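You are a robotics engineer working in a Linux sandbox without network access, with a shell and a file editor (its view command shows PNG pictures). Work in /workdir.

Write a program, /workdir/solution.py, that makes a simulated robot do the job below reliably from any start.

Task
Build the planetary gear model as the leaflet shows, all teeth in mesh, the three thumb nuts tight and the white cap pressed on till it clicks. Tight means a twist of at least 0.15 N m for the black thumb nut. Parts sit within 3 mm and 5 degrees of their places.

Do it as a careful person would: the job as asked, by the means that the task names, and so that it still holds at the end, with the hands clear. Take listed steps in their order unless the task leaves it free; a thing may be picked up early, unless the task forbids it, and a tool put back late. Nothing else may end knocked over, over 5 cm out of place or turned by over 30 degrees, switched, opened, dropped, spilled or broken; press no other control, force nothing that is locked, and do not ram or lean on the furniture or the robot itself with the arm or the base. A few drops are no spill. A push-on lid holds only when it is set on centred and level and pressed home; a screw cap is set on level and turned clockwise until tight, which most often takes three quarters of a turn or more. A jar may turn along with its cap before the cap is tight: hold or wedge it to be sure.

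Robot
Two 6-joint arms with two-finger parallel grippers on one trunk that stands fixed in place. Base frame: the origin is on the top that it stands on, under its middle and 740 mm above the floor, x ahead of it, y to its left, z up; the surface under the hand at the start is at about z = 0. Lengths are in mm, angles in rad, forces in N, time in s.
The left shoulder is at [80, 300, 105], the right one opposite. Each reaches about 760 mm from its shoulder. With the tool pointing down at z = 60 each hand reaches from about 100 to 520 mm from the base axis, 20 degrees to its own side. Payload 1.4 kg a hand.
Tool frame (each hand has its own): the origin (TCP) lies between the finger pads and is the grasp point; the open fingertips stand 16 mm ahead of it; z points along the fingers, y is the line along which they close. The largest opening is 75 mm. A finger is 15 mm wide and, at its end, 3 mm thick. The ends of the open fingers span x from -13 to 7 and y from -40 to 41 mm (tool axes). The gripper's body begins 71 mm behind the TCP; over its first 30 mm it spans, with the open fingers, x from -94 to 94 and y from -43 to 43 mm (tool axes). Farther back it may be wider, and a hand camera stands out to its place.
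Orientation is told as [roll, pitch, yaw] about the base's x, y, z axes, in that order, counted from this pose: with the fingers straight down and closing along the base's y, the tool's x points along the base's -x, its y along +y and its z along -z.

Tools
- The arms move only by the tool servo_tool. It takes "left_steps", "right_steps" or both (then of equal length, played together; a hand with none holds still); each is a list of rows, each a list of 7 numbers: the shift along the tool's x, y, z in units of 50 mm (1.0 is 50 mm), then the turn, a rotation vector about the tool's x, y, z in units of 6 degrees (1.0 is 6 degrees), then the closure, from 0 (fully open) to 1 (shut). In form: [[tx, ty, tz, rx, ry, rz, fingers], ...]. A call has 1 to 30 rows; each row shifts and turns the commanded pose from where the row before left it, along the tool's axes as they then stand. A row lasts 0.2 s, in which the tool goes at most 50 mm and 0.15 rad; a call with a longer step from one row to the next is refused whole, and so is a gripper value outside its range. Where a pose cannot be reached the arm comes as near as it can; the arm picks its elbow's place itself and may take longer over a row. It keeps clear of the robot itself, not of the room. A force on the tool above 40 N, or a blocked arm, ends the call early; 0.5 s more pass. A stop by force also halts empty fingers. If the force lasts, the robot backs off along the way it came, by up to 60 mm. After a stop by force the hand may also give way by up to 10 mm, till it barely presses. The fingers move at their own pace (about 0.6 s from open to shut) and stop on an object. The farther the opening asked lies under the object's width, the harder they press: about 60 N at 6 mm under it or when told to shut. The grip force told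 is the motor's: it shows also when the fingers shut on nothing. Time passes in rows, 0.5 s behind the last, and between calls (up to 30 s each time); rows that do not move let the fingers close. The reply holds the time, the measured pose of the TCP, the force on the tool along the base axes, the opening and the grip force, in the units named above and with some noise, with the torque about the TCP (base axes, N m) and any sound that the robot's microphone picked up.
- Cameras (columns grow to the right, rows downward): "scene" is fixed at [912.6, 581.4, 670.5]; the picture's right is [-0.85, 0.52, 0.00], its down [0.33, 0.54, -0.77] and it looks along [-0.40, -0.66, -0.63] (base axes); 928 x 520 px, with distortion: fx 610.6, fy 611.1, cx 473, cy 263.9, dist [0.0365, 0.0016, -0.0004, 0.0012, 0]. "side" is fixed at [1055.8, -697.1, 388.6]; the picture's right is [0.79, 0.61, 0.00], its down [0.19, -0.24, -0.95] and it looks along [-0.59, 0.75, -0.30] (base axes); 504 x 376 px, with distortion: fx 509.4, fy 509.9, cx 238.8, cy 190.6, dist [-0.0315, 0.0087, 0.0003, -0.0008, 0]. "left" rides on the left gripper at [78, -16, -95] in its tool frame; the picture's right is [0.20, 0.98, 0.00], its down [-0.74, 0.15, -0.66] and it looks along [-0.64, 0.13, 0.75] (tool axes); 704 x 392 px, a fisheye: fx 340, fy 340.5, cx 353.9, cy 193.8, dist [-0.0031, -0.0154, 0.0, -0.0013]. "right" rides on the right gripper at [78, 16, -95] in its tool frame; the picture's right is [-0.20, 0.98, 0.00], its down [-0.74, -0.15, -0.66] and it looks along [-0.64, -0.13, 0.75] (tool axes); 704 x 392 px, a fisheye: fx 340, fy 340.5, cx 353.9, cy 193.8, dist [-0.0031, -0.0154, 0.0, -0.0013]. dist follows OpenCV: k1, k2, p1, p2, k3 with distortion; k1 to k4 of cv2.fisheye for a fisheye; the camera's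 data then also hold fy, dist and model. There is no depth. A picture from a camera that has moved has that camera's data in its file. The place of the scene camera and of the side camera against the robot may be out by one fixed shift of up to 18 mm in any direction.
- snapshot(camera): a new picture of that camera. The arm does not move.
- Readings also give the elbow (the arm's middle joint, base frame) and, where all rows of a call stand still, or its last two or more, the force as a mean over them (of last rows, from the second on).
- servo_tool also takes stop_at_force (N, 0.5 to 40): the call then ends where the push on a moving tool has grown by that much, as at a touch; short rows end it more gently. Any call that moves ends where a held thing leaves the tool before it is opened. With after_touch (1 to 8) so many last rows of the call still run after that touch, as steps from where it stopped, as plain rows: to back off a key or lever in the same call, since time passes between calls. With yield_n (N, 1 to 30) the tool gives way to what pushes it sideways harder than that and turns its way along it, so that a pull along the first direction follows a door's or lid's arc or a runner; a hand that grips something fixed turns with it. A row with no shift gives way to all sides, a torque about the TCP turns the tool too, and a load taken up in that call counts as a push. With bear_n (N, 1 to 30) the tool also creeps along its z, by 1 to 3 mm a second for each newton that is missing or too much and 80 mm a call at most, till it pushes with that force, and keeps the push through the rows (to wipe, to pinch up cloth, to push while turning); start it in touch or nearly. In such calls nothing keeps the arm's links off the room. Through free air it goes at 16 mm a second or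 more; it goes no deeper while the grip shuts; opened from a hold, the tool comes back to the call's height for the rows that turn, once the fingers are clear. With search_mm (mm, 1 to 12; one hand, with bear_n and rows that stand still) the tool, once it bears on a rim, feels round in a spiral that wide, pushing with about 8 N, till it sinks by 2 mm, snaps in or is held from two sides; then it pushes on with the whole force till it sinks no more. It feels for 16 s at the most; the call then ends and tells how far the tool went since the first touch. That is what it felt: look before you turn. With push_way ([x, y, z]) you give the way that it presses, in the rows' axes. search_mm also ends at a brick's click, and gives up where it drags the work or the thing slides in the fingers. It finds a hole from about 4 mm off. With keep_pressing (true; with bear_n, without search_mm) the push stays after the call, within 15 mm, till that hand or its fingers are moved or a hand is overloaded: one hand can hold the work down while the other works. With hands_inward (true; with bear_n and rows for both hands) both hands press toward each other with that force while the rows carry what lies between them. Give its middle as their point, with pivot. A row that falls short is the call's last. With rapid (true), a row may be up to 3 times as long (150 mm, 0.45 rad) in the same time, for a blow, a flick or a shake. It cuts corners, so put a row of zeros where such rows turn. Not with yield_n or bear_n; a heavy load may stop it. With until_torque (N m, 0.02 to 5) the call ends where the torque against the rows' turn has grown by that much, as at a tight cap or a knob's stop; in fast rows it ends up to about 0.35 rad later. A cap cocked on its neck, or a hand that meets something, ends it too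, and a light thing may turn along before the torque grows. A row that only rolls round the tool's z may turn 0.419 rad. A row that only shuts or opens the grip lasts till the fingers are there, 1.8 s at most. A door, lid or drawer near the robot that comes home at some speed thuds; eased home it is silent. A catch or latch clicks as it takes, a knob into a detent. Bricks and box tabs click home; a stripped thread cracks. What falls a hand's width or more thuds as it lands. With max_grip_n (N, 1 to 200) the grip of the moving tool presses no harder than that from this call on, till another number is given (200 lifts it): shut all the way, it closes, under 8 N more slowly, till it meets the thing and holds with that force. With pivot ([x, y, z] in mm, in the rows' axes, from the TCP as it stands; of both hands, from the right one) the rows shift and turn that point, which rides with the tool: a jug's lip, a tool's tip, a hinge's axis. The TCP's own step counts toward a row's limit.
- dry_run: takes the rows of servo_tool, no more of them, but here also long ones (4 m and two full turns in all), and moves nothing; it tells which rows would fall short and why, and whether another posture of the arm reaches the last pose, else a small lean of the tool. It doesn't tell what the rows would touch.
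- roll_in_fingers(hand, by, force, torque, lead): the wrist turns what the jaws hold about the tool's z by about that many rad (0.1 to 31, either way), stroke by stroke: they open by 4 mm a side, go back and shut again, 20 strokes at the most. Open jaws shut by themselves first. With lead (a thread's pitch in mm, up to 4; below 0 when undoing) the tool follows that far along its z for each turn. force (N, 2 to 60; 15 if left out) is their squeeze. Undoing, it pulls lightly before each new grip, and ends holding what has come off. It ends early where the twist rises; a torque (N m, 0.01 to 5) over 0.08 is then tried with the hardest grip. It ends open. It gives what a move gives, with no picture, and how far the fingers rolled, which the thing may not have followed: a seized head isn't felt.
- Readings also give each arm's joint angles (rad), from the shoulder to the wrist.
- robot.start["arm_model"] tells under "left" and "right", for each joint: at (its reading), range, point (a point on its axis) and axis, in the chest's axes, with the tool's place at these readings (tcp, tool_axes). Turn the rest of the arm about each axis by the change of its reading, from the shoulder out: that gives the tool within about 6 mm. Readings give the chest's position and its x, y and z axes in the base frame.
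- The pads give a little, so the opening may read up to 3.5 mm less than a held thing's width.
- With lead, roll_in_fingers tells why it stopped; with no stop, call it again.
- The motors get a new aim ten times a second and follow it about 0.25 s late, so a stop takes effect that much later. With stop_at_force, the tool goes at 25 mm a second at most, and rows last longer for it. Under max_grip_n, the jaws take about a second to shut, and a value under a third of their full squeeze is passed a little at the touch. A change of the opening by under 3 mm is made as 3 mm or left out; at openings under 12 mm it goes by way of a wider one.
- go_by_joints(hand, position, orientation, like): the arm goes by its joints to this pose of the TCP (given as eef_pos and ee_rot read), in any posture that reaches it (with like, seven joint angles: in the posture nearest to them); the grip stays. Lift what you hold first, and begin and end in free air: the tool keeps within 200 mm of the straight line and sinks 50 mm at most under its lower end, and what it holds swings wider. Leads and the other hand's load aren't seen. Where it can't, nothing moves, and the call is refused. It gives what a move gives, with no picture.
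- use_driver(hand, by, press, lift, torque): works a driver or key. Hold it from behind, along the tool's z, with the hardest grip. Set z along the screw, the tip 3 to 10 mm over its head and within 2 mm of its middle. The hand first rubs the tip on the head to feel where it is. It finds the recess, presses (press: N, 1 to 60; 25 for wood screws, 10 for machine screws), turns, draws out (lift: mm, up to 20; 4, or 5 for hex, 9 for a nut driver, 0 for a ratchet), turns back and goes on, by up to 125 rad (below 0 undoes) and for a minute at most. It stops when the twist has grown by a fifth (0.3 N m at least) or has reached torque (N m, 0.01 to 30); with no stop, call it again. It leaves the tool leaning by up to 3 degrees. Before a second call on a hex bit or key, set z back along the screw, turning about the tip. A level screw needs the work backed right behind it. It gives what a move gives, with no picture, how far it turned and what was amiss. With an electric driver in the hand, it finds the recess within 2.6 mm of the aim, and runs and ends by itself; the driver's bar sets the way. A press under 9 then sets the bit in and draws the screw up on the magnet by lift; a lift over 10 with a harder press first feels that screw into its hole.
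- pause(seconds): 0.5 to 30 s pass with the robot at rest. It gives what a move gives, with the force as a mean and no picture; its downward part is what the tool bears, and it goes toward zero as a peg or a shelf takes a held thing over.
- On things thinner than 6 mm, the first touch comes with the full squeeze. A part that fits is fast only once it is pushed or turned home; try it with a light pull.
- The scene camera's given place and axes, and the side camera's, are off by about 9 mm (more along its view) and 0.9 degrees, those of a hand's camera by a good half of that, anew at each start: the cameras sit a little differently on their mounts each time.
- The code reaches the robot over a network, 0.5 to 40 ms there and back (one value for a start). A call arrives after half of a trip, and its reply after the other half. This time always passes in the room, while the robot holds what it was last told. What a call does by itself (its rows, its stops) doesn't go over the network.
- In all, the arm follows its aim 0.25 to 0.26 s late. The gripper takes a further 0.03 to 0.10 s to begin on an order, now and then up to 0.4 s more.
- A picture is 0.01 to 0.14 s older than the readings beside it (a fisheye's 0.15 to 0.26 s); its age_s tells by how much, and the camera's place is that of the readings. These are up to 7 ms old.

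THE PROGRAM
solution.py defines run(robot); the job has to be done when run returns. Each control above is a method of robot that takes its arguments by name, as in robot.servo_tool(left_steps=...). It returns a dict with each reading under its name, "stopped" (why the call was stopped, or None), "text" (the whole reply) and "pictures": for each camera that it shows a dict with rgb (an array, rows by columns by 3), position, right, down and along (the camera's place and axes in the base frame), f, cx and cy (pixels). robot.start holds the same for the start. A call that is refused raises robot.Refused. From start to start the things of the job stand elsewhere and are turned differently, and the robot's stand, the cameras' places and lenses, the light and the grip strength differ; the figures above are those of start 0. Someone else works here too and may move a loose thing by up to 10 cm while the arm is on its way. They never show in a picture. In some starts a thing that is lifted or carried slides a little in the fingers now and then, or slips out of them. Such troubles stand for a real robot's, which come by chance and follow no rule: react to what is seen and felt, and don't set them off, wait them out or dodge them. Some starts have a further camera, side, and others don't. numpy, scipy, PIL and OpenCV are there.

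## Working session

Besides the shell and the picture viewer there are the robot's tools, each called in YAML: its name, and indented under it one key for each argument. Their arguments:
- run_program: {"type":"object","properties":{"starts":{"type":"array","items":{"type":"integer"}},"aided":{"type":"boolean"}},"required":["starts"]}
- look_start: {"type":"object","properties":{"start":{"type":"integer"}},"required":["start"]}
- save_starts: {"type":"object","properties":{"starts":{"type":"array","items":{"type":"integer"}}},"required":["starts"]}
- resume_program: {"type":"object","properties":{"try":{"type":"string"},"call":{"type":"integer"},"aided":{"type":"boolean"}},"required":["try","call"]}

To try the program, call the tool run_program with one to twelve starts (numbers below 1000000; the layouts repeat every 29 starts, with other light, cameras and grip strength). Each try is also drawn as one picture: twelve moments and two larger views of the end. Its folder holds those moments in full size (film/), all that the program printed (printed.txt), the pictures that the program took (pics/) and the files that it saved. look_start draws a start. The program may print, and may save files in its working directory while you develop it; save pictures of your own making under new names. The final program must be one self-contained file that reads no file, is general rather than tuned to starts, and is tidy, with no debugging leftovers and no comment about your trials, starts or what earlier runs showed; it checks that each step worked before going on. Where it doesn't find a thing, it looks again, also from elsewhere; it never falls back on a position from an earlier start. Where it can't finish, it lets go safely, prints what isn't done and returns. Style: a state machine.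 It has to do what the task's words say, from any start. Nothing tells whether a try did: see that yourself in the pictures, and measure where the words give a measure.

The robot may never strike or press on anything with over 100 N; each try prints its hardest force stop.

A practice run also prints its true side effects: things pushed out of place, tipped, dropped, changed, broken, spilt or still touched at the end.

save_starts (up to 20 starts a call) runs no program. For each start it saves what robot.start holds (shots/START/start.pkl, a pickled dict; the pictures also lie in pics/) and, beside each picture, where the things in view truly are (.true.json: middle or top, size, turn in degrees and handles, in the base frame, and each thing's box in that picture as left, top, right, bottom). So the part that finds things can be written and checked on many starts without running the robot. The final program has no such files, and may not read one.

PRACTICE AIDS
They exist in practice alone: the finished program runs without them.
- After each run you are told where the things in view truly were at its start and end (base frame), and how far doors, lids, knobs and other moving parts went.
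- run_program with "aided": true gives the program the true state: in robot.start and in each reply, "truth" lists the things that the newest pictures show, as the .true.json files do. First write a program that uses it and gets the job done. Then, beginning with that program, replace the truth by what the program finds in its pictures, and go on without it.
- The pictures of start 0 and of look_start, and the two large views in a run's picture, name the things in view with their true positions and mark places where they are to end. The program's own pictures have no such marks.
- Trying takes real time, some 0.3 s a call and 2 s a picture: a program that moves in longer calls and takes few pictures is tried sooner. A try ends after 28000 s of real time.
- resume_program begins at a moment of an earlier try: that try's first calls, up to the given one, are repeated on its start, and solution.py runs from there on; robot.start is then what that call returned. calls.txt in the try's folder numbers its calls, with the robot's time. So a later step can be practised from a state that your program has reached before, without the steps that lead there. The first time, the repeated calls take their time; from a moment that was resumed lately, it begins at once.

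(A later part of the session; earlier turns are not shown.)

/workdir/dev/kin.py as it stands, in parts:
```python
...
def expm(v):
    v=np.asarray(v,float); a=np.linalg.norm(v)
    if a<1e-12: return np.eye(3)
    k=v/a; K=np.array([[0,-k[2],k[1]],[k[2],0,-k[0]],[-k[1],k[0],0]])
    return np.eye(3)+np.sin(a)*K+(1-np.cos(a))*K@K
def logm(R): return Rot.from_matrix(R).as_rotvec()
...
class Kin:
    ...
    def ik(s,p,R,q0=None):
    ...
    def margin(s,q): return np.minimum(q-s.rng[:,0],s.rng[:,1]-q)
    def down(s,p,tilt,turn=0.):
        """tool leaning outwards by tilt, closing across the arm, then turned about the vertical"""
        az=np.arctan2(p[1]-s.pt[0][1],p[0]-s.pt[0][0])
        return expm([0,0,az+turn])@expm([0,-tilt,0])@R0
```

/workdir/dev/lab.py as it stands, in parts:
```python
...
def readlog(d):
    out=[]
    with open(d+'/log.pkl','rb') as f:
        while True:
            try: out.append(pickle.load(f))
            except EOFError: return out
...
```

View /tmp/m.png

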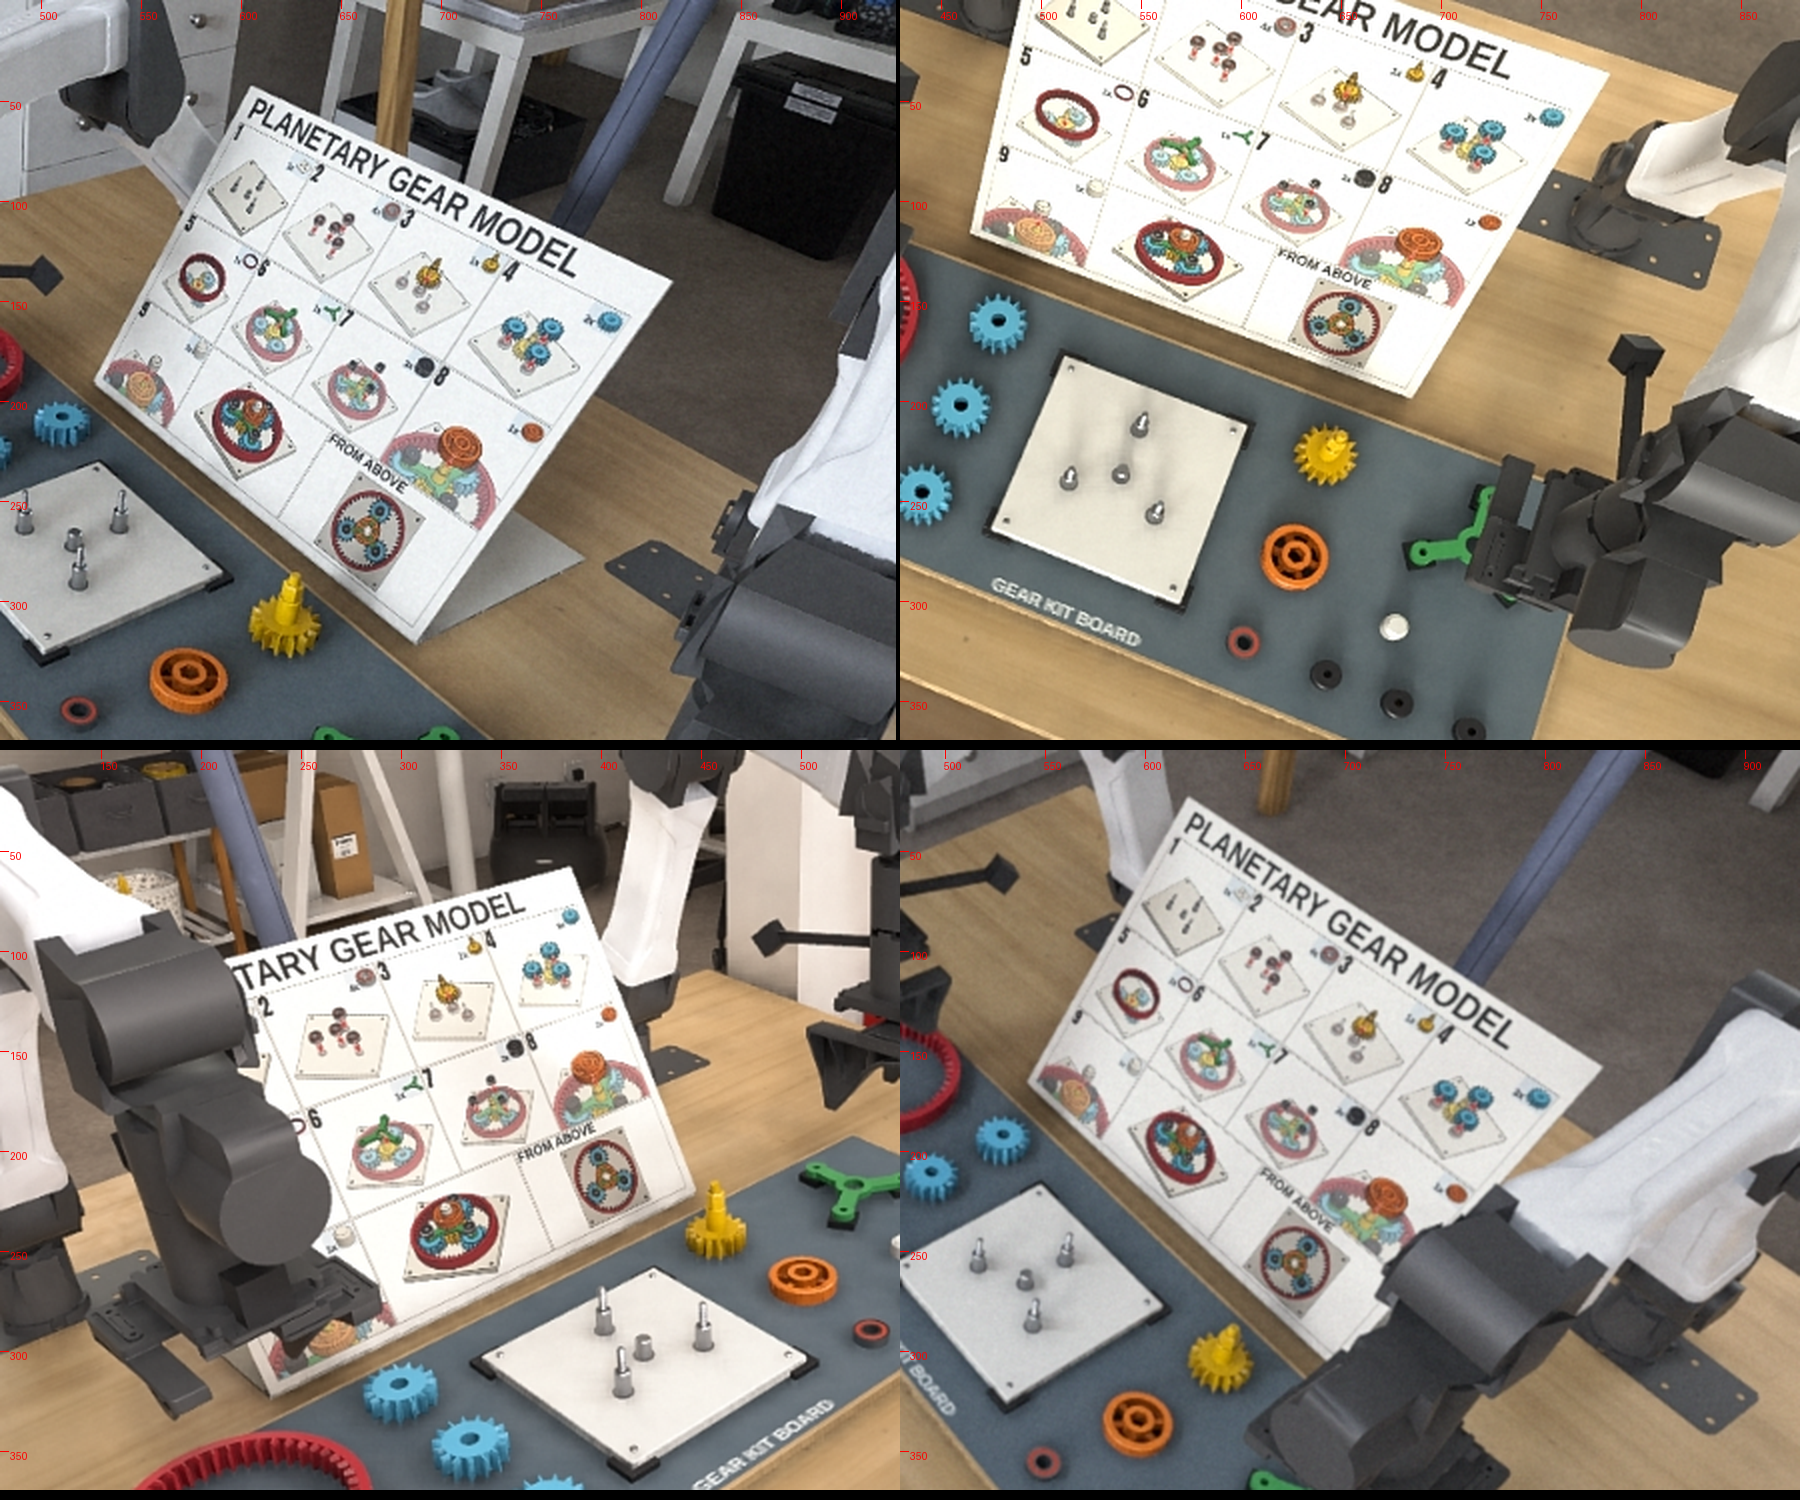

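```bash
cd /workdir/dev; cat > cam.py <<'EOF'
import numpy as np, json, cv2
from kin import *
class Cam:
    def __init__(s,d,rgb=None):
        s.p=np.array(d['position'],float); s.R=Rot.from_matrix(np.array([d['right'],d['down'],d['along']],float).T).as_matrix()
        s.f=np.array([d['f'],d.get('fy',d['f'])]); s.c=np.array([d['cx'],d['cy']]); s.k=np.array(d.get('dist',[0]*5),float); s.fish=d.get('model')=='fisheye'
        s.rgb=d.get('rgb') if rgb is None else rgb
    def pix(s,X):
        X=np.asarray(X,float); k=s.k
        if s.fish:
            r=np.hypot(X[...,0],X[...,1])+1e-12; t=np.arctan2(r,X[...,2]); t2=t*t
            return X[...,:2]*(t*(1+t2*(k[0]+t2*(k[1]+t2*(k[2]+t2*k[3]))))/r)[...,None]*s.f+s.c
        x=X[...,0]/X[...,2]; y=X[...,1]/X[...,2]; r2=x*x+y*y; g=1+r2*(k[0]+r2*(k[1]+r2*k[4]))
        return np.stack([x*g+2*k[2]*x*y+k[3]*(r2+2*x*x),y*g+k[2]*(r2+2*y*y)+2*k[3]*x*y],-1)*s.f+s.c
    def proj(s,P): return s.pix((np.asarray(P,float)-s.p)@s.R)
    def ray(s,uv):
        m=(np.asarray(uv,float)-s.c)/s.f; k=s.k
        if s.fish:
            d=np.hypot(m[...,0],m[...,1])+1e-12; t=d.copy()
            for _ in range(8): t2=t*t; t=d/(1+t2*(k[0]+t2*(k[1]+t2*(k[2]+t2*k[3]))))
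            return np.concatenate([m*(np.sin(t)/d)[...,None],np.cos(t)[...,None]],-1)
        X=np.concatenate([m,np.ones(m.shape[:-1]+(1,))],-1)
        for _ in range(8): X[...,:2]+=m-(s.pix(X)-s.c)/s.f
        return X/np.linalg.norm(X,axis=-1,keepdims=True)
    def onz(s,uv,z):
        d=s.ray(uv)@s.R.T; return s.p+d*((z-s.p[2])/d[...,2])[...,None]
def load(f):
    return Cam(json.load(open(f+'.json')),cv2.imread(f+'.png')[...,::-1].copy())
EOF
python3 -c "
from cam import *
from scipy.optimize import least_squares
np.set_printoptions(precision=1,suppress=True)
V={'../runs/003_start0/pics/032_scene':((480,0),(0,0),dict(tr=(250,87),tl=(672,281),br=(95,383),bl=(416,643),a=(97,463),b=(222,574),c=(46,648),foot=(584,558))),
'../shots/24/pics/000_scene':((430,0),(900,0),dict(tl=(1609,73),br=(971,234),bl=(1412,396),a=(1065,357),b=(1247,422),c=(1180,603),d=(992,528))),
'../shots/11/pics/000_scene':((100,0),(0,750),dict(tl=(570,867),bl=(695,1194),br=(271,1395),b=(654,1268),a=(483,1357),c=(808,1358),d=(633,1466))),
'../shots/1/pics/000_scene':((478,0),(900,750),dict(tr=(1188,797),tl=(1602,1068),br=(1028,1082),a=(1038,1185),b=(1164,1303),c=(1008,1400)))}
K=dict(a=(375,-105,20),b=(375,65,20),c=(545,65,20),d=(545,-105,20)); U=['tr','tl','br','bl']
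C={f:load(f) for f in V}
def res(x):
    P=dict(K); P.update({u:x[3*i:3*i+3] for i,u in enumerate(U)}); r=[]
    for n,(f,(o,w,pts)) in enumerate(V.items()):
        e=x[12+6*n:18+6*n]; c=C[f]; r+=list(e[:3]/8)+list(e[3:]/.012)
        for k,uv in pts.items():
            if k in P: r+=list((c.pix((np.array(P[k])-c.p-e[:3])@(expm(e[3:])@c.R))-((np.array(uv)-w)/2+o-.5))/.7)
    return np.array(r)
s=least_squares(res,np.r_[[200,0,100]*4,np.zeros(24)]); print(s.x[:12].reshape(4,3),s.cost)
"
python3 -c "
from lab import *
for n,name,kw,o in readlog('../runs/004_start0')[-7:]:
    if name=='servo_tool': print(o['left_joint angles'],o['left_elbow'],o['left_eef_pos'])
"
```

```text
[[ 141.6 -227.5  270. ]
 [ 138.7  192.3  267.2]
 [ 288.9 -229.7    6.2]
 [ 288.7  191.3    3.8]] 16.838691572834293
[0.553, 0.496, 0.0, 1.141, 1.007, 1.56, 0.019] [183.9, 223.0, 336.8] [458.7, 51.2, 148.6]
[0.55, 0.487, 0.0, 1.262, 0.93, 1.56, 0.019] [183.0, 225.1, 338.0] [453.6, 55.6, 118.9]
```

```bash
cd /workdir/runs/004_start0; ls film; cd ../../dev; python3 -c "
from lab import *
for n,name,kw,o in readlog('../runs/004_start0')[:5]:
    if name=='servo_tool': print(o['right_joint angles'],o['right_elbow'],o['right_eef_pos'])
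"
```

```text
00_0s.png
01_11s.png
02_26s.png
03_37s.png
04_47s.png
05_63s.png
06_73s.png
07_89s.png
08_99s.png
09_111s.png
10_132s.png
11_132s.png
[0.412, 0.475, 0.0, 1.283, 1.033, 1.555, 0.007] [189.0, -244.3, 340.1] [456.0, -123.3, 112.4]
[0.606, 0.674, 0.0, 0.958, 1.089, 1.555, 0.003] [211.9, -195.1, 311.0] [461.9, -18.1, 119.0]
```

View /workdir/runs/004_start0/film.png

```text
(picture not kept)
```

```bash
cd /workdir/runs/004_start0; python3 -c "
from PIL import Image
a=Image.open('film/01_11s.png'); b=Image.open('film/11_132s.png'); print(a.size)
w,h=a.size
box=(int(w*.45),0,int(w*.97),int(h*.7))
W=Image.new('RGB',(1800,680)); W.paste(a.crop(box).resize((900,680),Image.LANCZOS),(0,0)); W.paste(b.crop(box).resize((900,680),Image.LANCZOS),(900,0)); W.save('/tmp/m.png')
"
```

```text
(640, 400)
```

View /tmp/m.png

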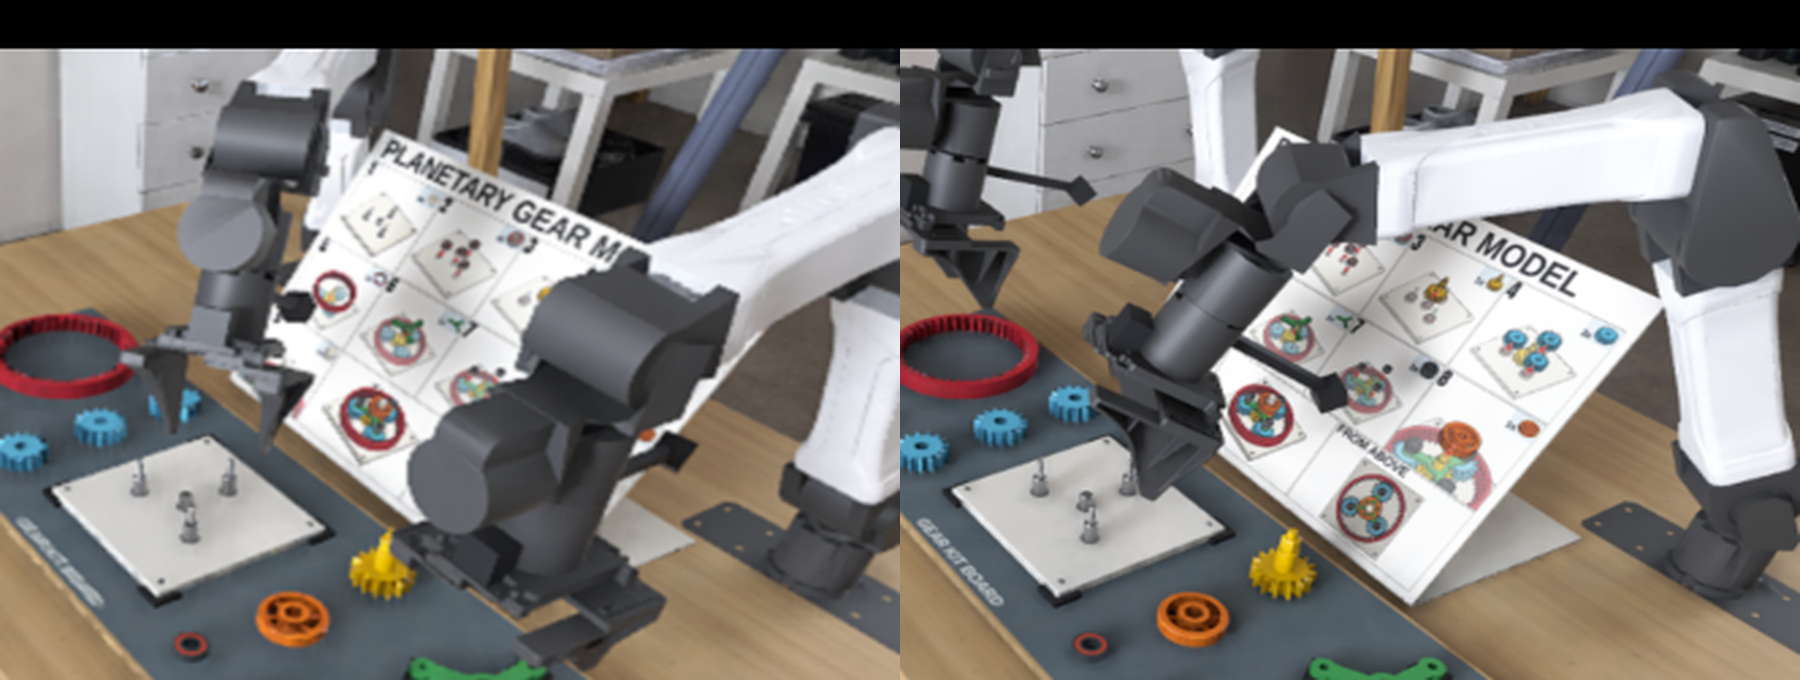

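```bash
cd /workdir/dev; python3 -c "
from cam import *
from lab import *
c=load('../runs/003_start0/pics/032_scene')
lg=readlog('../runs/004_start0'); st=lg[0][3]
im=cv2.imread('../runs/004_start0/film/01_11s.png'); 
g=im.sum(2).sum(1); ys=np.where(g>0)[0]; print(ys[0],ys[-1])
im=cv2.resize(im[20:379],(928*2,520*2),interpolation=cv2.INTER_CUBIC)
for P in [(141.6,-227.5,270),(138.7,192.3,267),(289,-230,5),(289,191,4),(76.4,-288.6,105),(211.9,-195.1,311),(144,-242,208),(60,-300,0),(461.9,-18,119),(460,-20,36)]:
    u=c.proj(P)*2; cv2.circle(im,(int(u[0]),int(u[1])),5,(0,0,255),-1)
cv2.imwrite('/tmp/m.png',im[:800,800:])
"

```

```text
20 378
```

View /tmp/m.png

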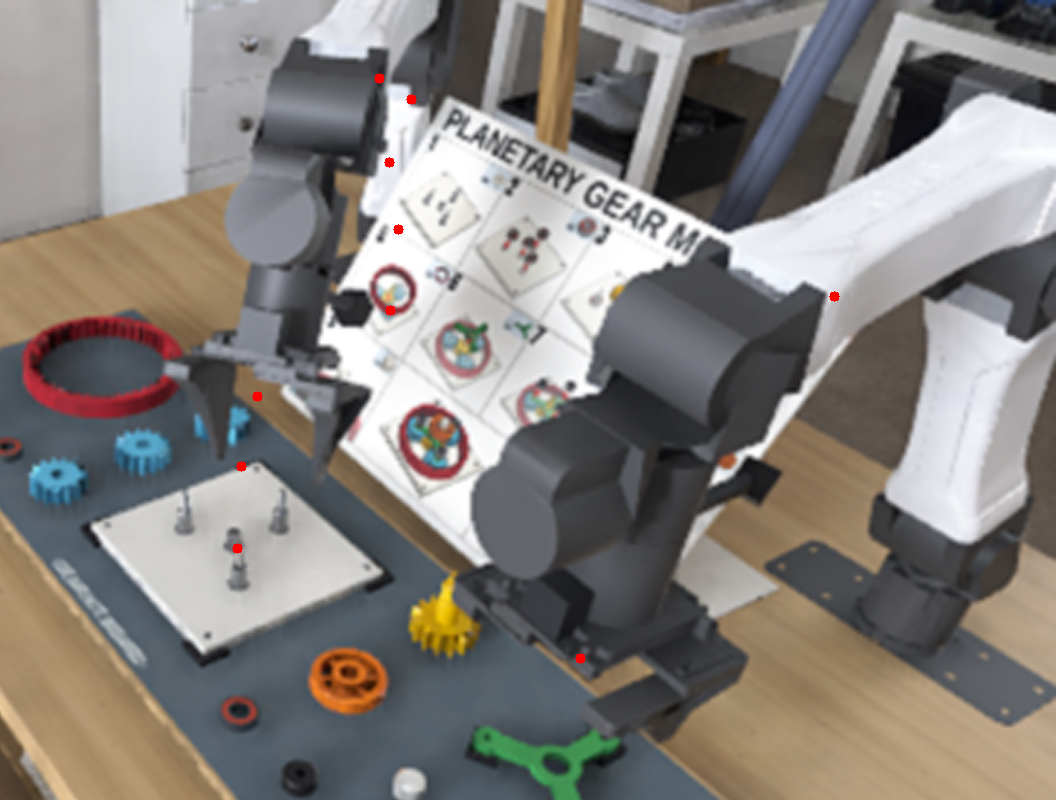

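```bash
cd /workdir/dev; cat > leaf1.py <<'EOF'
from cam import *
from lab import *
import pickle
from scipy.optimize import least_squares
def refine(c,pairs):
    def res(e): return np.r_[e[:3]/8,e[3:]/.012,np.concatenate([c.pix((np.array(P)-c.p-e[:3])@(expm(e[3:])@c.R))-uv for P,uv in pairs])/.7]
    e=least_squares(res,np.zeros(6)).x; c.p=c.p+e[:3]; c.R=expm(e[3:])@c.R
f=lambda uv:np.array(uv)/2+(480,0)-.5
c=load('../runs/003_start0/pics/032_scene')
refine(c,[((141,-230,267),f((250,87))),((141,190,267),f((672,281))),((289,-230,5),f((95,383))),((289,190,5),f((416,643))),((375,-105,20),f((97,463))),((375,65,20),f((222,574))),((545,65,20),f((46,648)))])
print('foot',c.onz(f((584,558)),1),'mount',c.onz(f((605,570)),1),c.onz(f((641,539)),1))
print('board',c.onz(np.array([346,188.]),9),c.onz(np.array([777,412.]),9),c.onz(np.array([612,516.]),9))
print('table',c.onz(np.array([269,158.]),0),c.onz(f((600,405)),0),c.onz(f((740,480)),0),c.onz(f((130,163)),0))
print('moved',c.onz(np.array([788,295.]),1),c.onz(np.array([623,48.]),267))
st=pickle.load(open('../shots/0/start.pkl','rb'))
K={h:Kin(st,h) for h in('left','right')}
def links(k,q):
    R=np.eye(3); t=np.zeros(3); P=[]
    for i in range(6):
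        P.append(R@k.pt[i]+t); Ri=expm(k.ax[i]*(q[i]-k.at[i])); t=t+R@(k.pt[i]-Ri@k.pt[i]); R=R@Ri
    return np.array(P)
def clear(k,q,dx,dy):
    P=links(k,q); s=np.linspace(0,1,30)[:,None]
    pts=np.vstack([P[1]+(P[2]-P[1])*s,P[2]+(P[3]-P[2])*s])
    o=np.array([289+dx,-20+dy,5]); u=np.array([-.5,0,.866]); v=np.array([0,1.,0])
    d=pts-o; a=np.clip(d@u,0,302); b=np.clip(d@v,-210,210)
    return np.linalg.norm(d-a[:,None]*u-b[:,None]*v,axis=1).min()
T={'right':[(460,-20),(415,-20),(482.5,19),(482.5,-59)],'left':[(460,-20),(415,-20),(482.5,19),(482.5,-59)]}
for h in T:
  for tilt,turn in((20,0),(28,0),(28,25),(35,30)):
    k=K[h]; sg=1 if h=='right' else -1; out=[]
    for dx,dy in((0,0),(-45,0),(-100,0),(-130,0),(0,45*sg),(0,70*sg),(-30,35*sg),(-45,70*sg)):
        row=[]
        for xy in T[h]:
            m=999
            for z in(30,55,90):
                p=np.array([*xy,z],float); q,e=k.ik(p,k.down(p,np.radians(tilt),np.radians(turn*sg)))
                if e<1e-2 and k.margin(q).min()>0: m=min(m,clear(k,q,dx,dy))
            row.append(round(m))
        out.append(f'{dx},{dy}:{row}')
    print(h,tilt,turn,' '.join(out).replace(', ',','))
EOF
python3 leaf1.py
```

```text
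foot [ 93.434 187.185   1.   ] mount [ 91.513 205.626   1.   ] [ 32.423 195.221   1.   ]
board [ 592.734 -413.808    9.   ] [320.214 368.812   9.   ] [597.603 367.258   9.   ]
table [ 683.077 -618.923    0.   ] [-111.088   45.403    0.   ] [-114.41   186.514    0.   ] [ -65.857 -650.029    0.   ]
moved [105.018 226.935   1.   ] [ 129.264 -195.345  267.   ]
right 20 0 0,0:[3,1,2,9] -45,0:[14,15,4,23] -100,0:[34,34,26,40] -130,0:[45,44,39,49] 0,45:[39,41,21,51] 0,70:[62,64,42,75] -30,35:[41,42,25,51] -45,70:[78,80,62,89]
right 28 0 0,0:[5,7,3,15] -45,0:[19,21,9,28] -100,0:[37,37,30,42] -130,0:[47,47,42,51] 0,45:[47,51,32,58] 0,70:[70,75,54,82] -30,35:[47,49,34,57] -45,70:[84,87,72,94]
right 28 25 0,0:[7,10,1,18] -45,0:[22,23,11,30] -100,0:[38,39,32,44] -130,0:[48,48,43,52] 0,45:[49,52,34,61] 0,70:[73,76,56,85] -30,35:[49,51,36,59] -45,70:[87,89,74,96]
right 35 30 0,0:[15,17,3,24] -45,0:[27,28,17,35] -100,0:[42,42,36,47] -130,0:[50,50,46,54] 0,45:[57,61,43,68] 0,70:[81,85,66,92] -30,35:[56,58,44,65] -45,70:[93,95,81,102]
left 20 0 0,0:[17,21,31,999] -45,0:[36,40,48,999] -100,0:[60,62,69,999] -130,0:[73,74,80,999] 0,-45:[55,61,72,999] 0,-70:[77,83,94,999] -30,-35:[60,64,74,999] -45,-70:[97,101,111,999]
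left 28 0 0,0:[28,30,40,9] -45,0:[45,47,55,29] -100,0:[66,67,73,55] -130,0:[78,78,83,69] 0,-45:[68,72,82,46] 0,-70:[91,95,105,67] -30,-35:[71,73,83,52] -45,-70:[108,110,120,88]
left 28 25 0,0:[31,33,43,6] -45,0:[47,49,58,27] -100,0:[68,69,75,54] -130,0:[79,79,85,68] 0,-45:[71,74,85,43] 0,-70:[94,97,108,64] -30,-35:[74,75,85,49] -45,-70:[111,113,123,85]
left 35 30 0,0:[39,41,51,24] -45,0:[54,56,63,42] -100,0:[72,73,79,64] -130,0:[82,83,88,76] 0,-45:[81,84,93,64] 0,-70:[104,107,117,86] -30,-35:[81,83,92,67] -45,-70:[119,121,130,104]
```

```bash
cd /workdir/dev; cat > view.py <<'EOF'
import cv2, numpy as np
def crop(im,c,r,s,flip=True):
    if isinstance(im,str): im=cv2.imread(im)
    rx,ry=(r,r) if np.isscalar(r) else r
    M=np.array([[s,0,(rx-c[0])*s],[0,s,(ry-c[1])*s]],float)
    o=cv2.warpAffine(im,M,(int(2*rx*s),int(2*ry*s)),flags=cv2.INTER_CUBIC)
    return o[::-1,::-1].copy() if flip else o
def grid(ims,n,f='/tmp/m.png'):
    h=max(i.shape[0] for i in ims); w=max(i.shape[1] for i in ims)
    W=np.zeros((h*((len(ims)+n-1)//n),w*n,3),np.uint8)
    for k,i in enumerate(ims): W[k//n*h:k//n*h+i.shape[0],k%n*w:k%n*w+i.shape[1]]=i
    cv2.imwrite(f,W)
EOF
python3 -c "
from view import *
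d='../runs/004_start0/pics/'
grid([crop(d+'172_right.png',(360,60),65,3.6),crop(d+'172_right.png',(245,135),45,5.2),crop(d+'176_right.png',(330,95),60,3.9),crop(d+'180_right.png',(338,120),45,5.2),
crop(d+'188_left.png',(370,55),60,3.9),crop(d+'192_left.png',(395,80),62,3.77),crop(d+'197_left.png',(266,94),36,6.5),crop(d+'192_left.png',(564,105),30,7.8),
crop(d+'199_left.png',(85,100),78,3),crop(d+'199_left.png',(380,95),105,2.22),crop(d+'180_right.png',(212,143),45,5.2),crop(d+'176_right.png',(140,80),78,3)],4)"

```

```text
(no output)
```

View /tmp/m.png

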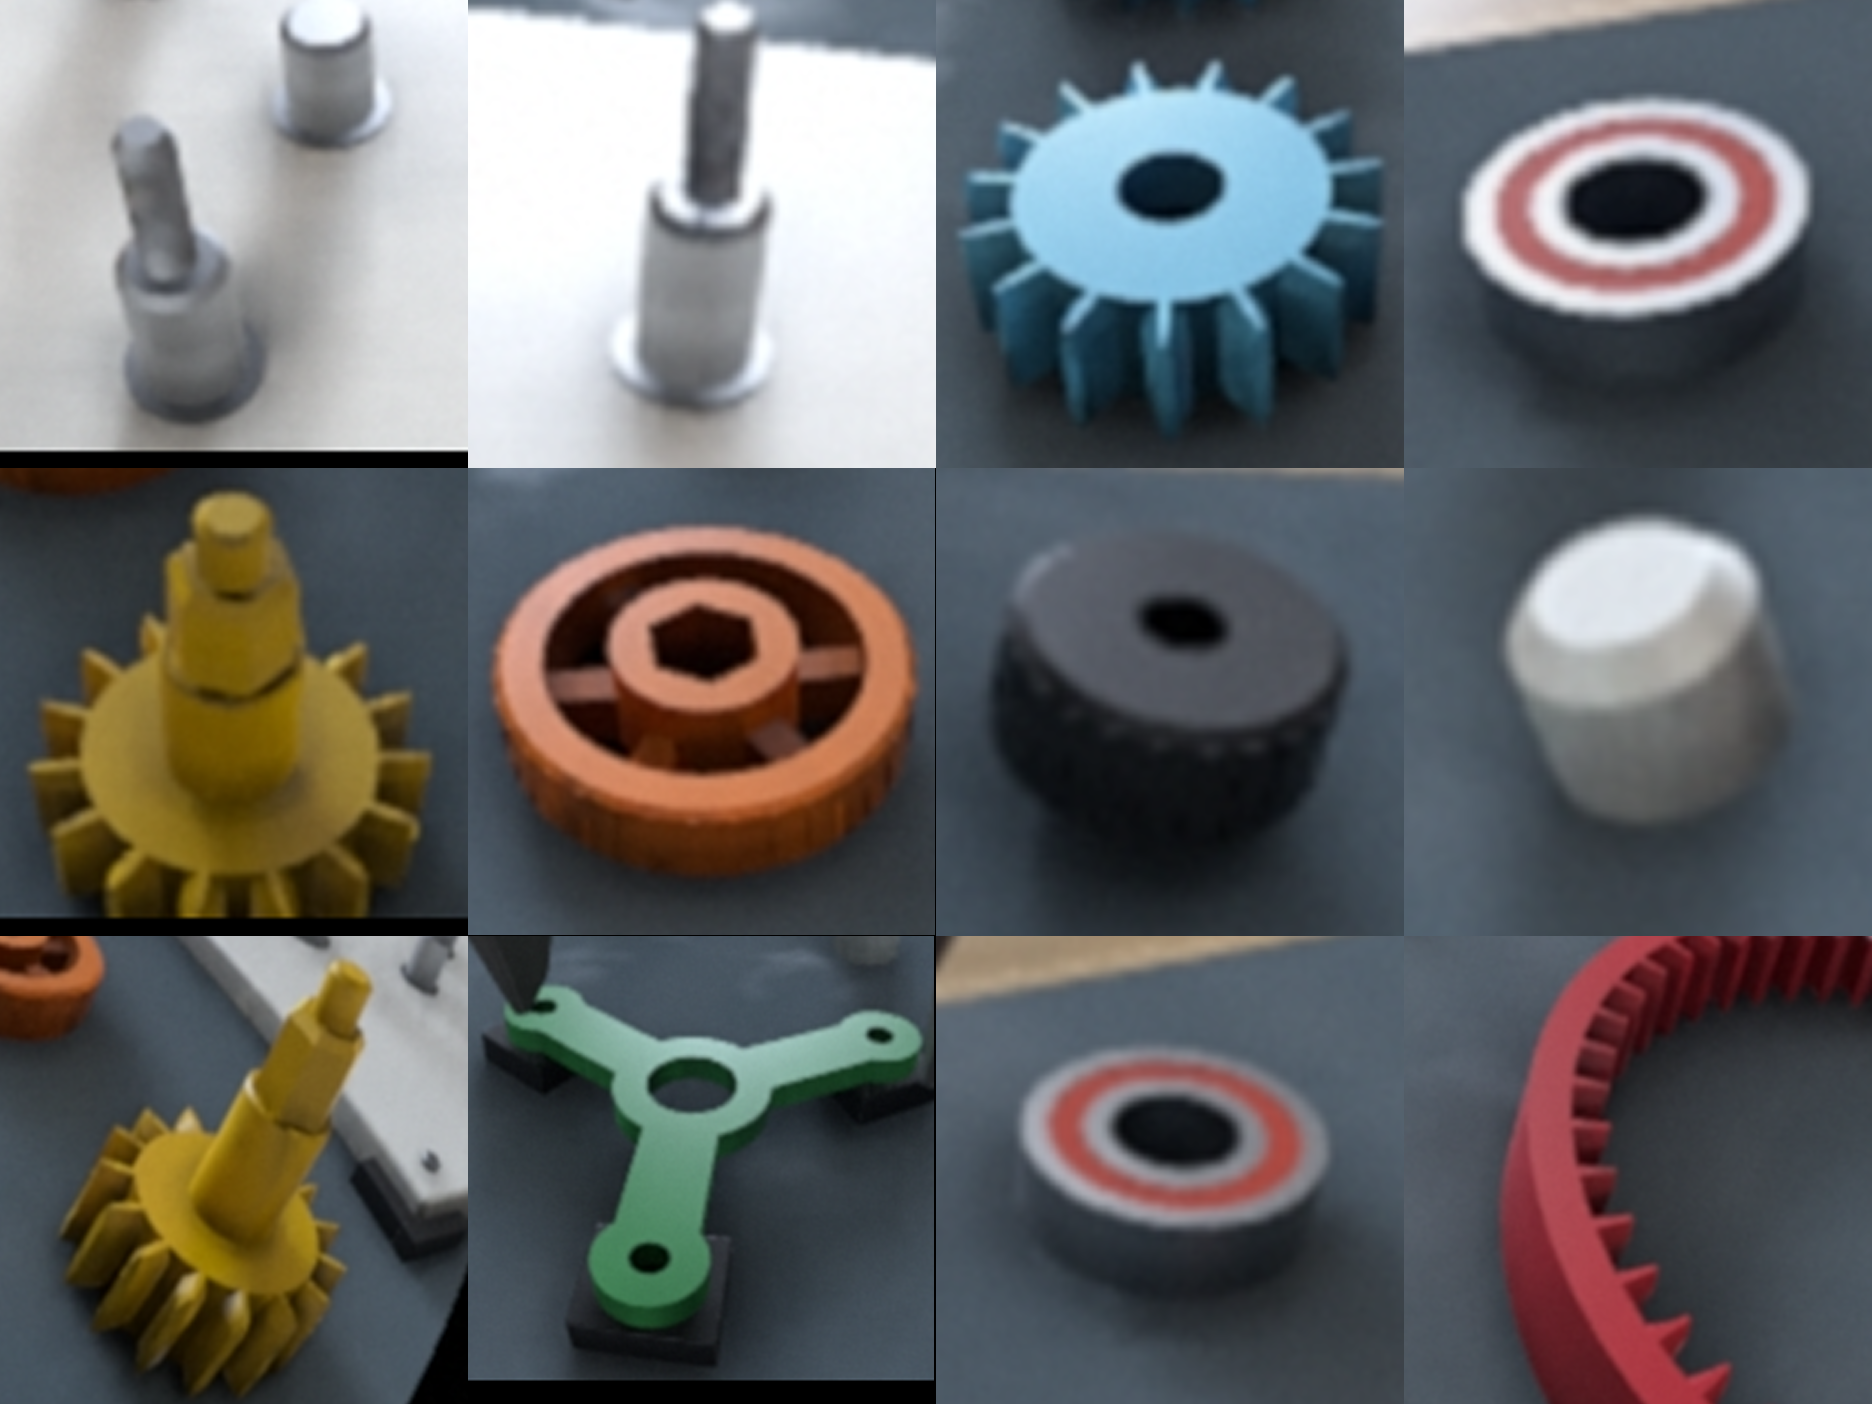

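```bash
cd /workdir/dev; cat > fit.py <<'EOF'
from cam import *
from lab import readlog
from scipy.optimize import least_squares
def circle(r,z,c=(0,0),n=None):
    n=n or int(max(16,min(120,r*3))); a=(np.arange(n)+.5)*2*np.pi/n
    return np.c_[c[0]+r*np.cos(a),c[1]+r*np.sin(a),np.full(n,z)],np.c_[-np.sin(a),np.cos(a),np.zeros(n)]
def line(a,b,n=None):
    a=np.array(a,float);b=np.array(b,float);L=np.linalg.norm(b-a); n=n or int(max(2,L/2.5)); s=(np.arange(n)+.5)/n
    return a+(b-a)*s[:,None],np.tile((b-a)/L,(n,1))
def sides(r,z0,z1,eye,c=(0,0),n=6):
    d=np.array(eye[:2])-c; D=np.hypot(*d); a=np.arctan2(d[1],d[0]); b=np.arccos(min(r/D,1))
    return cat([line((c[0]+r*np.cos(a+s*b),c[1]+r*np.sin(a+s*b),z0),(c[0]+r*np.cos(a+s*b),c[1]+r*np.sin(a+s*b),z1),n) for s in(1,-1)])
def cat(l): return np.vstack([x[0] for x in l]),np.vstack([x[1] for x in l])
def measure(img,uv,nrm,w):
    t=np.arange(-w-1,w+1.01,.5); tg=np.c_[-nrm[:,1],nrm[:,0]]
    prof=0
    for k in(-.8,0,.8):
        g=(uv+k*tg)[:,None]+t[None,:,None]*nrm[:,None]
        prof=prof+cv2.remap(img,g[...,0].astype('f4'),g[...,1].astype('f4'),cv2.INTER_LINEAR,borderMode=cv2.BORDER_REPLICATE)/3
    G=np.linalg.norm(prof[:,2:]-prof[:,:-2],axis=2); t=t[1:-1]
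    peak=(G[:,1:-1]>=G[:,2:])&(G[:,1:-1]>G[:,:-2])
    sc=np.sqrt(G[:,1:-1])*peak*np.exp(-.5*(t[1:-1]/w)**2); i=sc.argmax(1)+1; k=np.arange(len(uv))
    a,b,c=G[k,i-1],G[k,i],G[k,i+1]
    return t[i]+.25*(a-c)/np.minimum(a-2*b+c,-1e-6),np.where(sc.max(1)>0,b,0)
def normals(cam,P,T):
    uv=cam.proj(P); d=cam.proj(P+.1*T)-uv; d/=np.linalg.norm(d,axis=1)[:,None]+1e-12
    return uv,np.c_[d[:,1],-d[:,0]]
def inside(cam,uv,m=3):
    h,w=cam.rgb.shape[:2]; ok=(uv[:,0]>m)&(uv[:,0]<w-1-m)&(uv[:,1]>m)&(uv[:,1]<h-1-m)
    return ok&(np.linalg.norm(uv-cam.c,axis=1)<345) if cam.fish else ok
def shift_search(cam,P,T,rng=50):
    img=cv2.GaussianBlur(cam.rgb.astype('f4'),(0,0),2.); gx=cv2.Sobel(img,-1,1,0)/8; gy=cv2.Sobel(img,-1,0,1)/8
    uv,n=normals(cam,P,T); ok=inside(cam,uv,-rng); uv,n=uv[ok],n[ok]; best=(-1,None)
    for dx in range(-rng,rng+1,3):
        for dy in range(-rng,rng+1,3):
            u=uv+(dx,dy); k=inside(cam,u); u=u[k].round().astype(int)
            s=np.minimum(np.linalg.norm(gx[u[:,1],u[:,0]]*n[k,:1]+gy[u[:,1],u[:,0]]*n[k,1:],axis=1),15).sum()
            if s>best[0]: best=(s,(dx,dy))
    a,b=cam.ray(cam.c+np.array([0,-80.])),cam.ray(cam.c+np.array([0,-80.])+best[1]); cam.R=cam.R@expm(np.cross(b,a)); return best
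def refine_cam(cam,P,T,ws=(10,6,4,3,2,2)):
    img=cam.rgb.astype('f4')
    for w in ws:
        uv,n=normals(cam,P,T); ok=inside(cam,uv); d,g=measure(img,uv[ok],n[ok],w); k=g>6
        Q,tg,nn=P[ok][k],(uv[ok]+d[:,None]*n[ok])[k],n[ok][k]
        f=lambda e:((cam.pix((Q-cam.p-e[:3])@(expm(e[3:]/100)@cam.R))-tg)*nn).sum(1)
        s=least_squares(f,np.zeros(6),loss='cauchy',f_scale=w/5); e=s.x
        cam.p=cam.p+e[:3]; cam.R=expm(e[3:]/100)@cam.R
    return np.median(np.abs(s.fun)),len(Q)
def draw(cam,P,s=2,im=None,col=(0,0,255)):
    if im is None: im=cv2.resize(cam.rgb[...,::-1],None,fx=s,fy=s,interpolation=cv2.INTER_CUBIC)
    for u in (cam.proj(P)+.5)*s-.5:
        if abs(u).max()<1e4: cv2.circle(im,(int(u[0]*16),int(u[1]*16)),16,col,-1,cv2.LINE_AA,4)
    return im
def world(zp=20):
    E=[line((375,-105,zp),(545,-105,zp)),line((545,-105,zp),(545,65,zp)),line((545,65,zp),(375,65,zp)),line((375,65,zp),(375,-105,zp))]
    for c in((555,125),(555,-240),(555,-300),(555,-360)): E+=[circle(14,17,c),circle(6.1,17,c)]
    for c in((370,-170),(455,-170),(540,-170)): E+=[circle(6.5,26,c)]
    E+=[circle(78,28,(415,-312)),circle(27,23,(470,140)),circle(21,23,(470,140)),circle(12,23,(470,140))]
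    for c in((555,195),(555,255),(555,315)): E+=[circle(3,23,c)]
    E+=[circle(9,23,(405,275))]
    return cat(E)
EOF
python3 -c "
from fit import *
from view import *
import glob
np.set_printoptions(precision=2,suppress=True)
P,T=world(); ims=[]
for f in ['004_right','172_right','176_right','188_left','192_left','203_left']:
    c=load('../runs/004_start0/pics/'+f); p0,Rr=c.p.copy(),c.R.copy()
    print(f,shift_search(c,P,T),refine_cam(c,P,T),c.p-p0,np.degrees(logm(c.R@Rr.T)))
    ims.append(draw(c,P,1.3)[:330])
grid(ims,2)
"
```

```text
004_right (np.float64(5052.330691574869), (10, -17)) (np.float64(0.7349458945582075), 411) [ 6.57 -5.61  4.71] [ 1.68  0.45 -2.04]
172_right (np.float64(5343.658362880852), (-5, -8)) (np.float64(0.3780743243592313), 523) [-11.88   4.94  -1.37] [ 1.95 -1.11 -2.7 ]
176_right (np.float64(6784.949779306808), (-5, -20)) (np.float64(0.566679709873113), 605) [-3.83  3.77 10.65] [ 1.09 -0.94 -1.8 ]
188_left (np.float64(7062.719106431517), (10, -17)) (np.float64(0.7992074931739831), 729) [ 0.37 -5.83  8.01] [ 0.24 -1.55 -0.9 ]
192_left (np.float64(5257.967923986151), (25, -29)) (np.float64(0.6618183163249286), 441) [-1.89  1.71 13.67] [-2.08 -2.13 -2.94]
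203_left (np.float64(4373.557299877097), (10, -20)) (np.float64(0.6881787356539035), 388) [16.6   3.72  9.78] [-1.67  0.34 -2.46]
```

View /tmp/m.png

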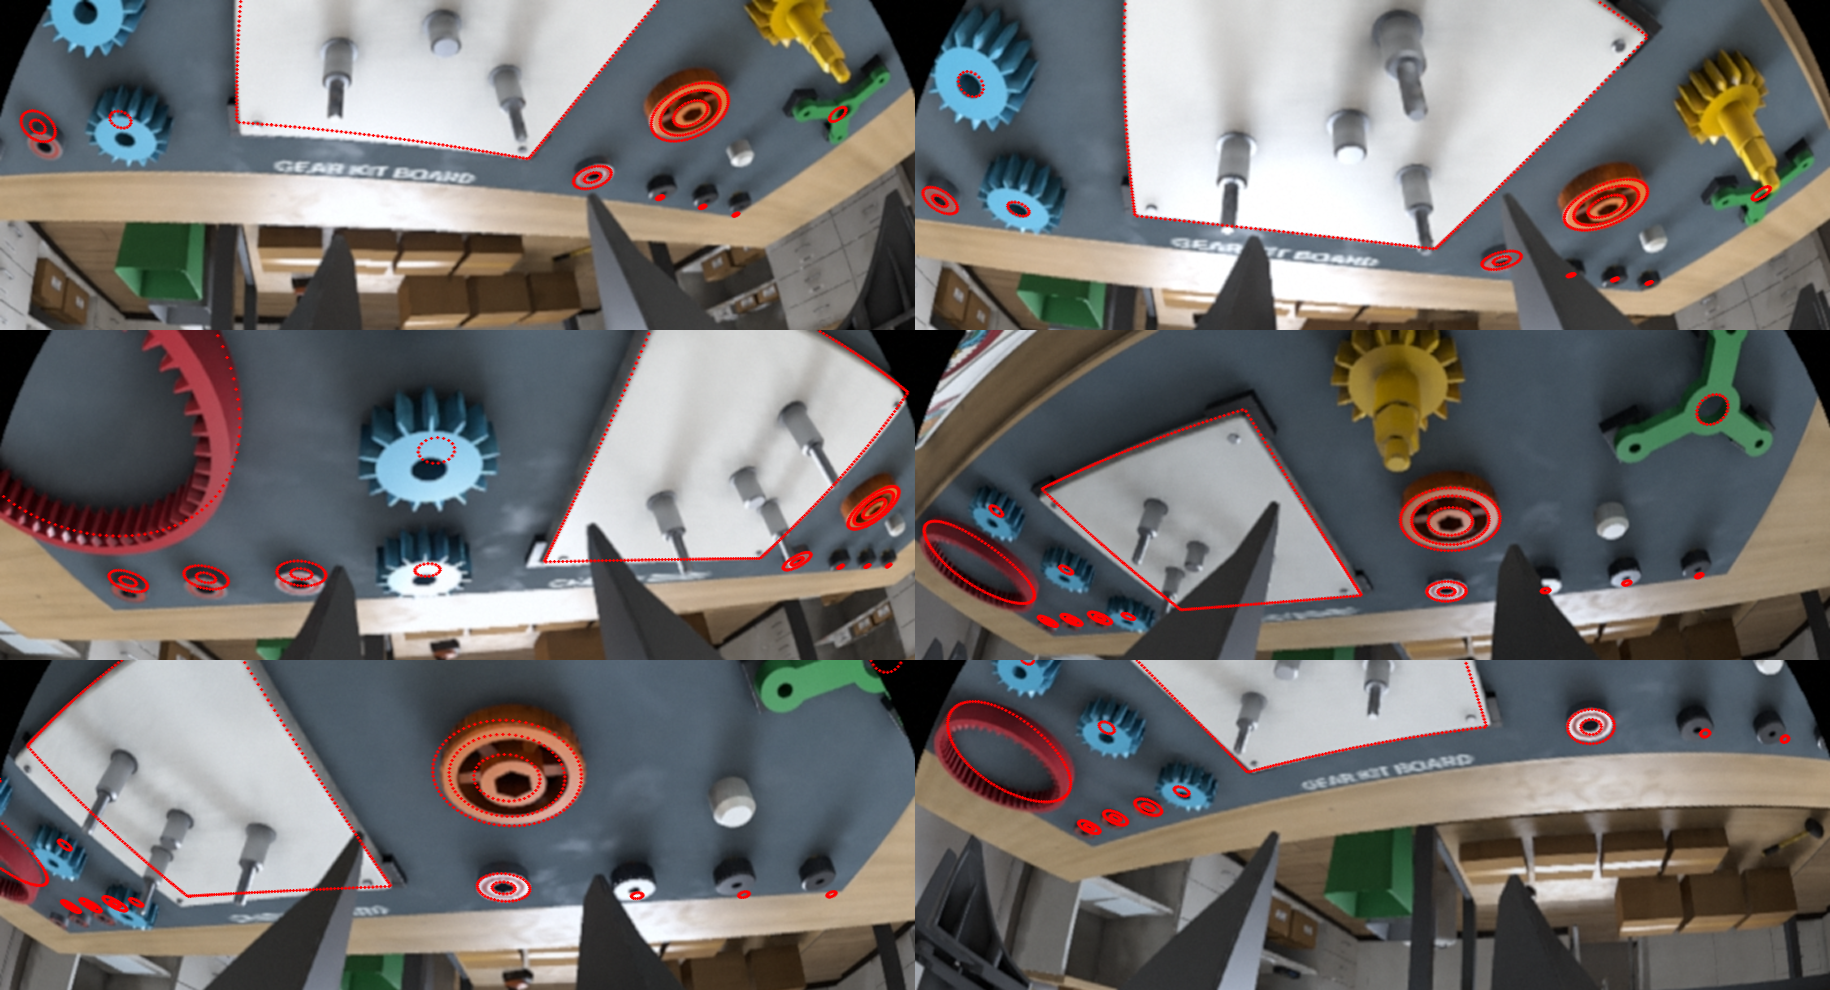

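```bash
cd /workdir/dev; python3 -c "
from view import *
ims=[]
for s in range(29):
    for h in ('left','right'):
        ims.append(cv2.resize(cv2.imread(f'../shots/{s}/pics/000_{h}.png')[:270,40:660],None,fx=.5,fy=.5,interpolation=cv2.INTER_AREA))
grid(ims,6)
import json
for s in range(0,29,3):
    for h in ('left','right','scene'):
        d=json.load(open(f'../shots/{s}/pics/000_{h}.json')); print(s,h,d['f'],d['cx'],d['cy'],d['dist'],cv2.imread(f'../shots/{s}/pics/000_{h}.png').shape[:2],end=' | ')
    print()
"
```

```text
0 left 340.0 353.9 193.8 [-0.0031, -0.0154, 0.0, -0.0013] (392, 704) | 0 right 340.0 353.9 193.8 [-0.0031, -0.0154, 0.0, -0.0013] (392, 704) | 0 scene 610.6 473.0 263.9 [0.0365, 0.0016, -0.0004, 0.0012, 0] (520, 928) | 
3 left 340.0 353.9 193.8 [-0.0031, -0.0154, 0.0, -0.0013] (392, 704) | 3 right 340.0 353.9 193.8 [-0.0031, -0.0154, 0.0, -0.0013] (392, 704) | 3 scene 593.9 473.0 263.9 [0.0365, 0.0016, -0.0004, 0.0012, 0] (520, 928) | 
6 left 340.0 353.9 193.8 [-0.0031, -0.0154, 0.0, -0.0013] (392, 704) | 6 right 340.0 353.9 193.8 [-0.0031, -0.0154, 0.0, -0.0013] (392, 704) | 6 scene 692.4 473.0 263.9 [0.0365, 0.0016, -0.0004, 0.0012, 0] (520, 928) | 
9 left 340.0 353.9 193.8 [-0.0031, -0.0154, 0.0, -0.0013] (392, 704) | 9 right 340.0 353.9 193.8 [-0.0031, -0.0154, 0.0, -0.0013] (392, 704) | 9 scene 692.6 473.0 263.9 [0.0365, 0.0016, -0.0004, 0.0012, 0] (520, 928) | 
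12 left 340.0 353.9 193.8 [-0.0031, -0.0154, 0.0, -0.0013] (392, 704) | 12 right 340.0 353.9 193.8 [-0.0031, -0.0154, 0.0, -0.0013] (392, 704) | 12 scene 621.3 473.0 263.9 [0.0365, 0.0016, -0.0004, 0.0012, 0] (520, 928) | 
15 left 340.0 353.9 193.8 [-0.0031, -0.0154, 0.0, -0.0013] (392, 704) | 15 right 340.0 353.9 193.8 [-0.0031, -0.0154, 0.0, -0.0013] (392, 704) | 15 scene 692.6 473.0 263.9 [0.0365, 0.0016, -0.0004, 0.0012, 0] (520, 928) | 
18 left 340.0 353.9 193.8 [-0.0031, -0.0154, 0.0, -0.0013] (392, 704) | 18 right 340.0 353.9 193.8 [-0.0031, -0.0154, 0.0, -0.0013] (392, 704) | 18 scene 650.1 473.0 263.9 [0.0365, 0.0016, -0.0004, 0.0012, 0] (520, 928) | 
21 left 340.0 353.9 193.8 [-0.0031, -0.0154, 0.0, -0.0013] (392, 704) | 21 right 340.0 353.9 193.8 [-0.0031, -0.0154, 0.0, -0.0013] (392, 704) | 21 scene 673.5 473.0 263.9 [0.0365, 0.0016, -0.0004, 0.0012, 0] (520, 928) | 
24 left 340.0 353.9 193.8 [-0.0031, -0.0154, 0.0, -0.0013] (392, 704) | 24 right 340.0 353.9 193.8 [-0.0031, -0.0154, 0.0, -0.0013] (392, 704) | 24 scene 601.8 473.0 263.9 [0.0365, 0.0016, -0.0004, 0.0012, 0] (520, 928) | 
27 left 340.0 353.9 193.8 [-0.0031, -0.0154, 0.0, -0.0013] (392, 704) | 27 right 340.0 353.9 193.8 [-0.0031, -0.0154, 0.0, -0.0013] (392, 704) | 27 scene 692.6 473.0 263.9 [0.0365, 0.0016, -0.0004, 0.0012, 0] (520, 928) | 
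```

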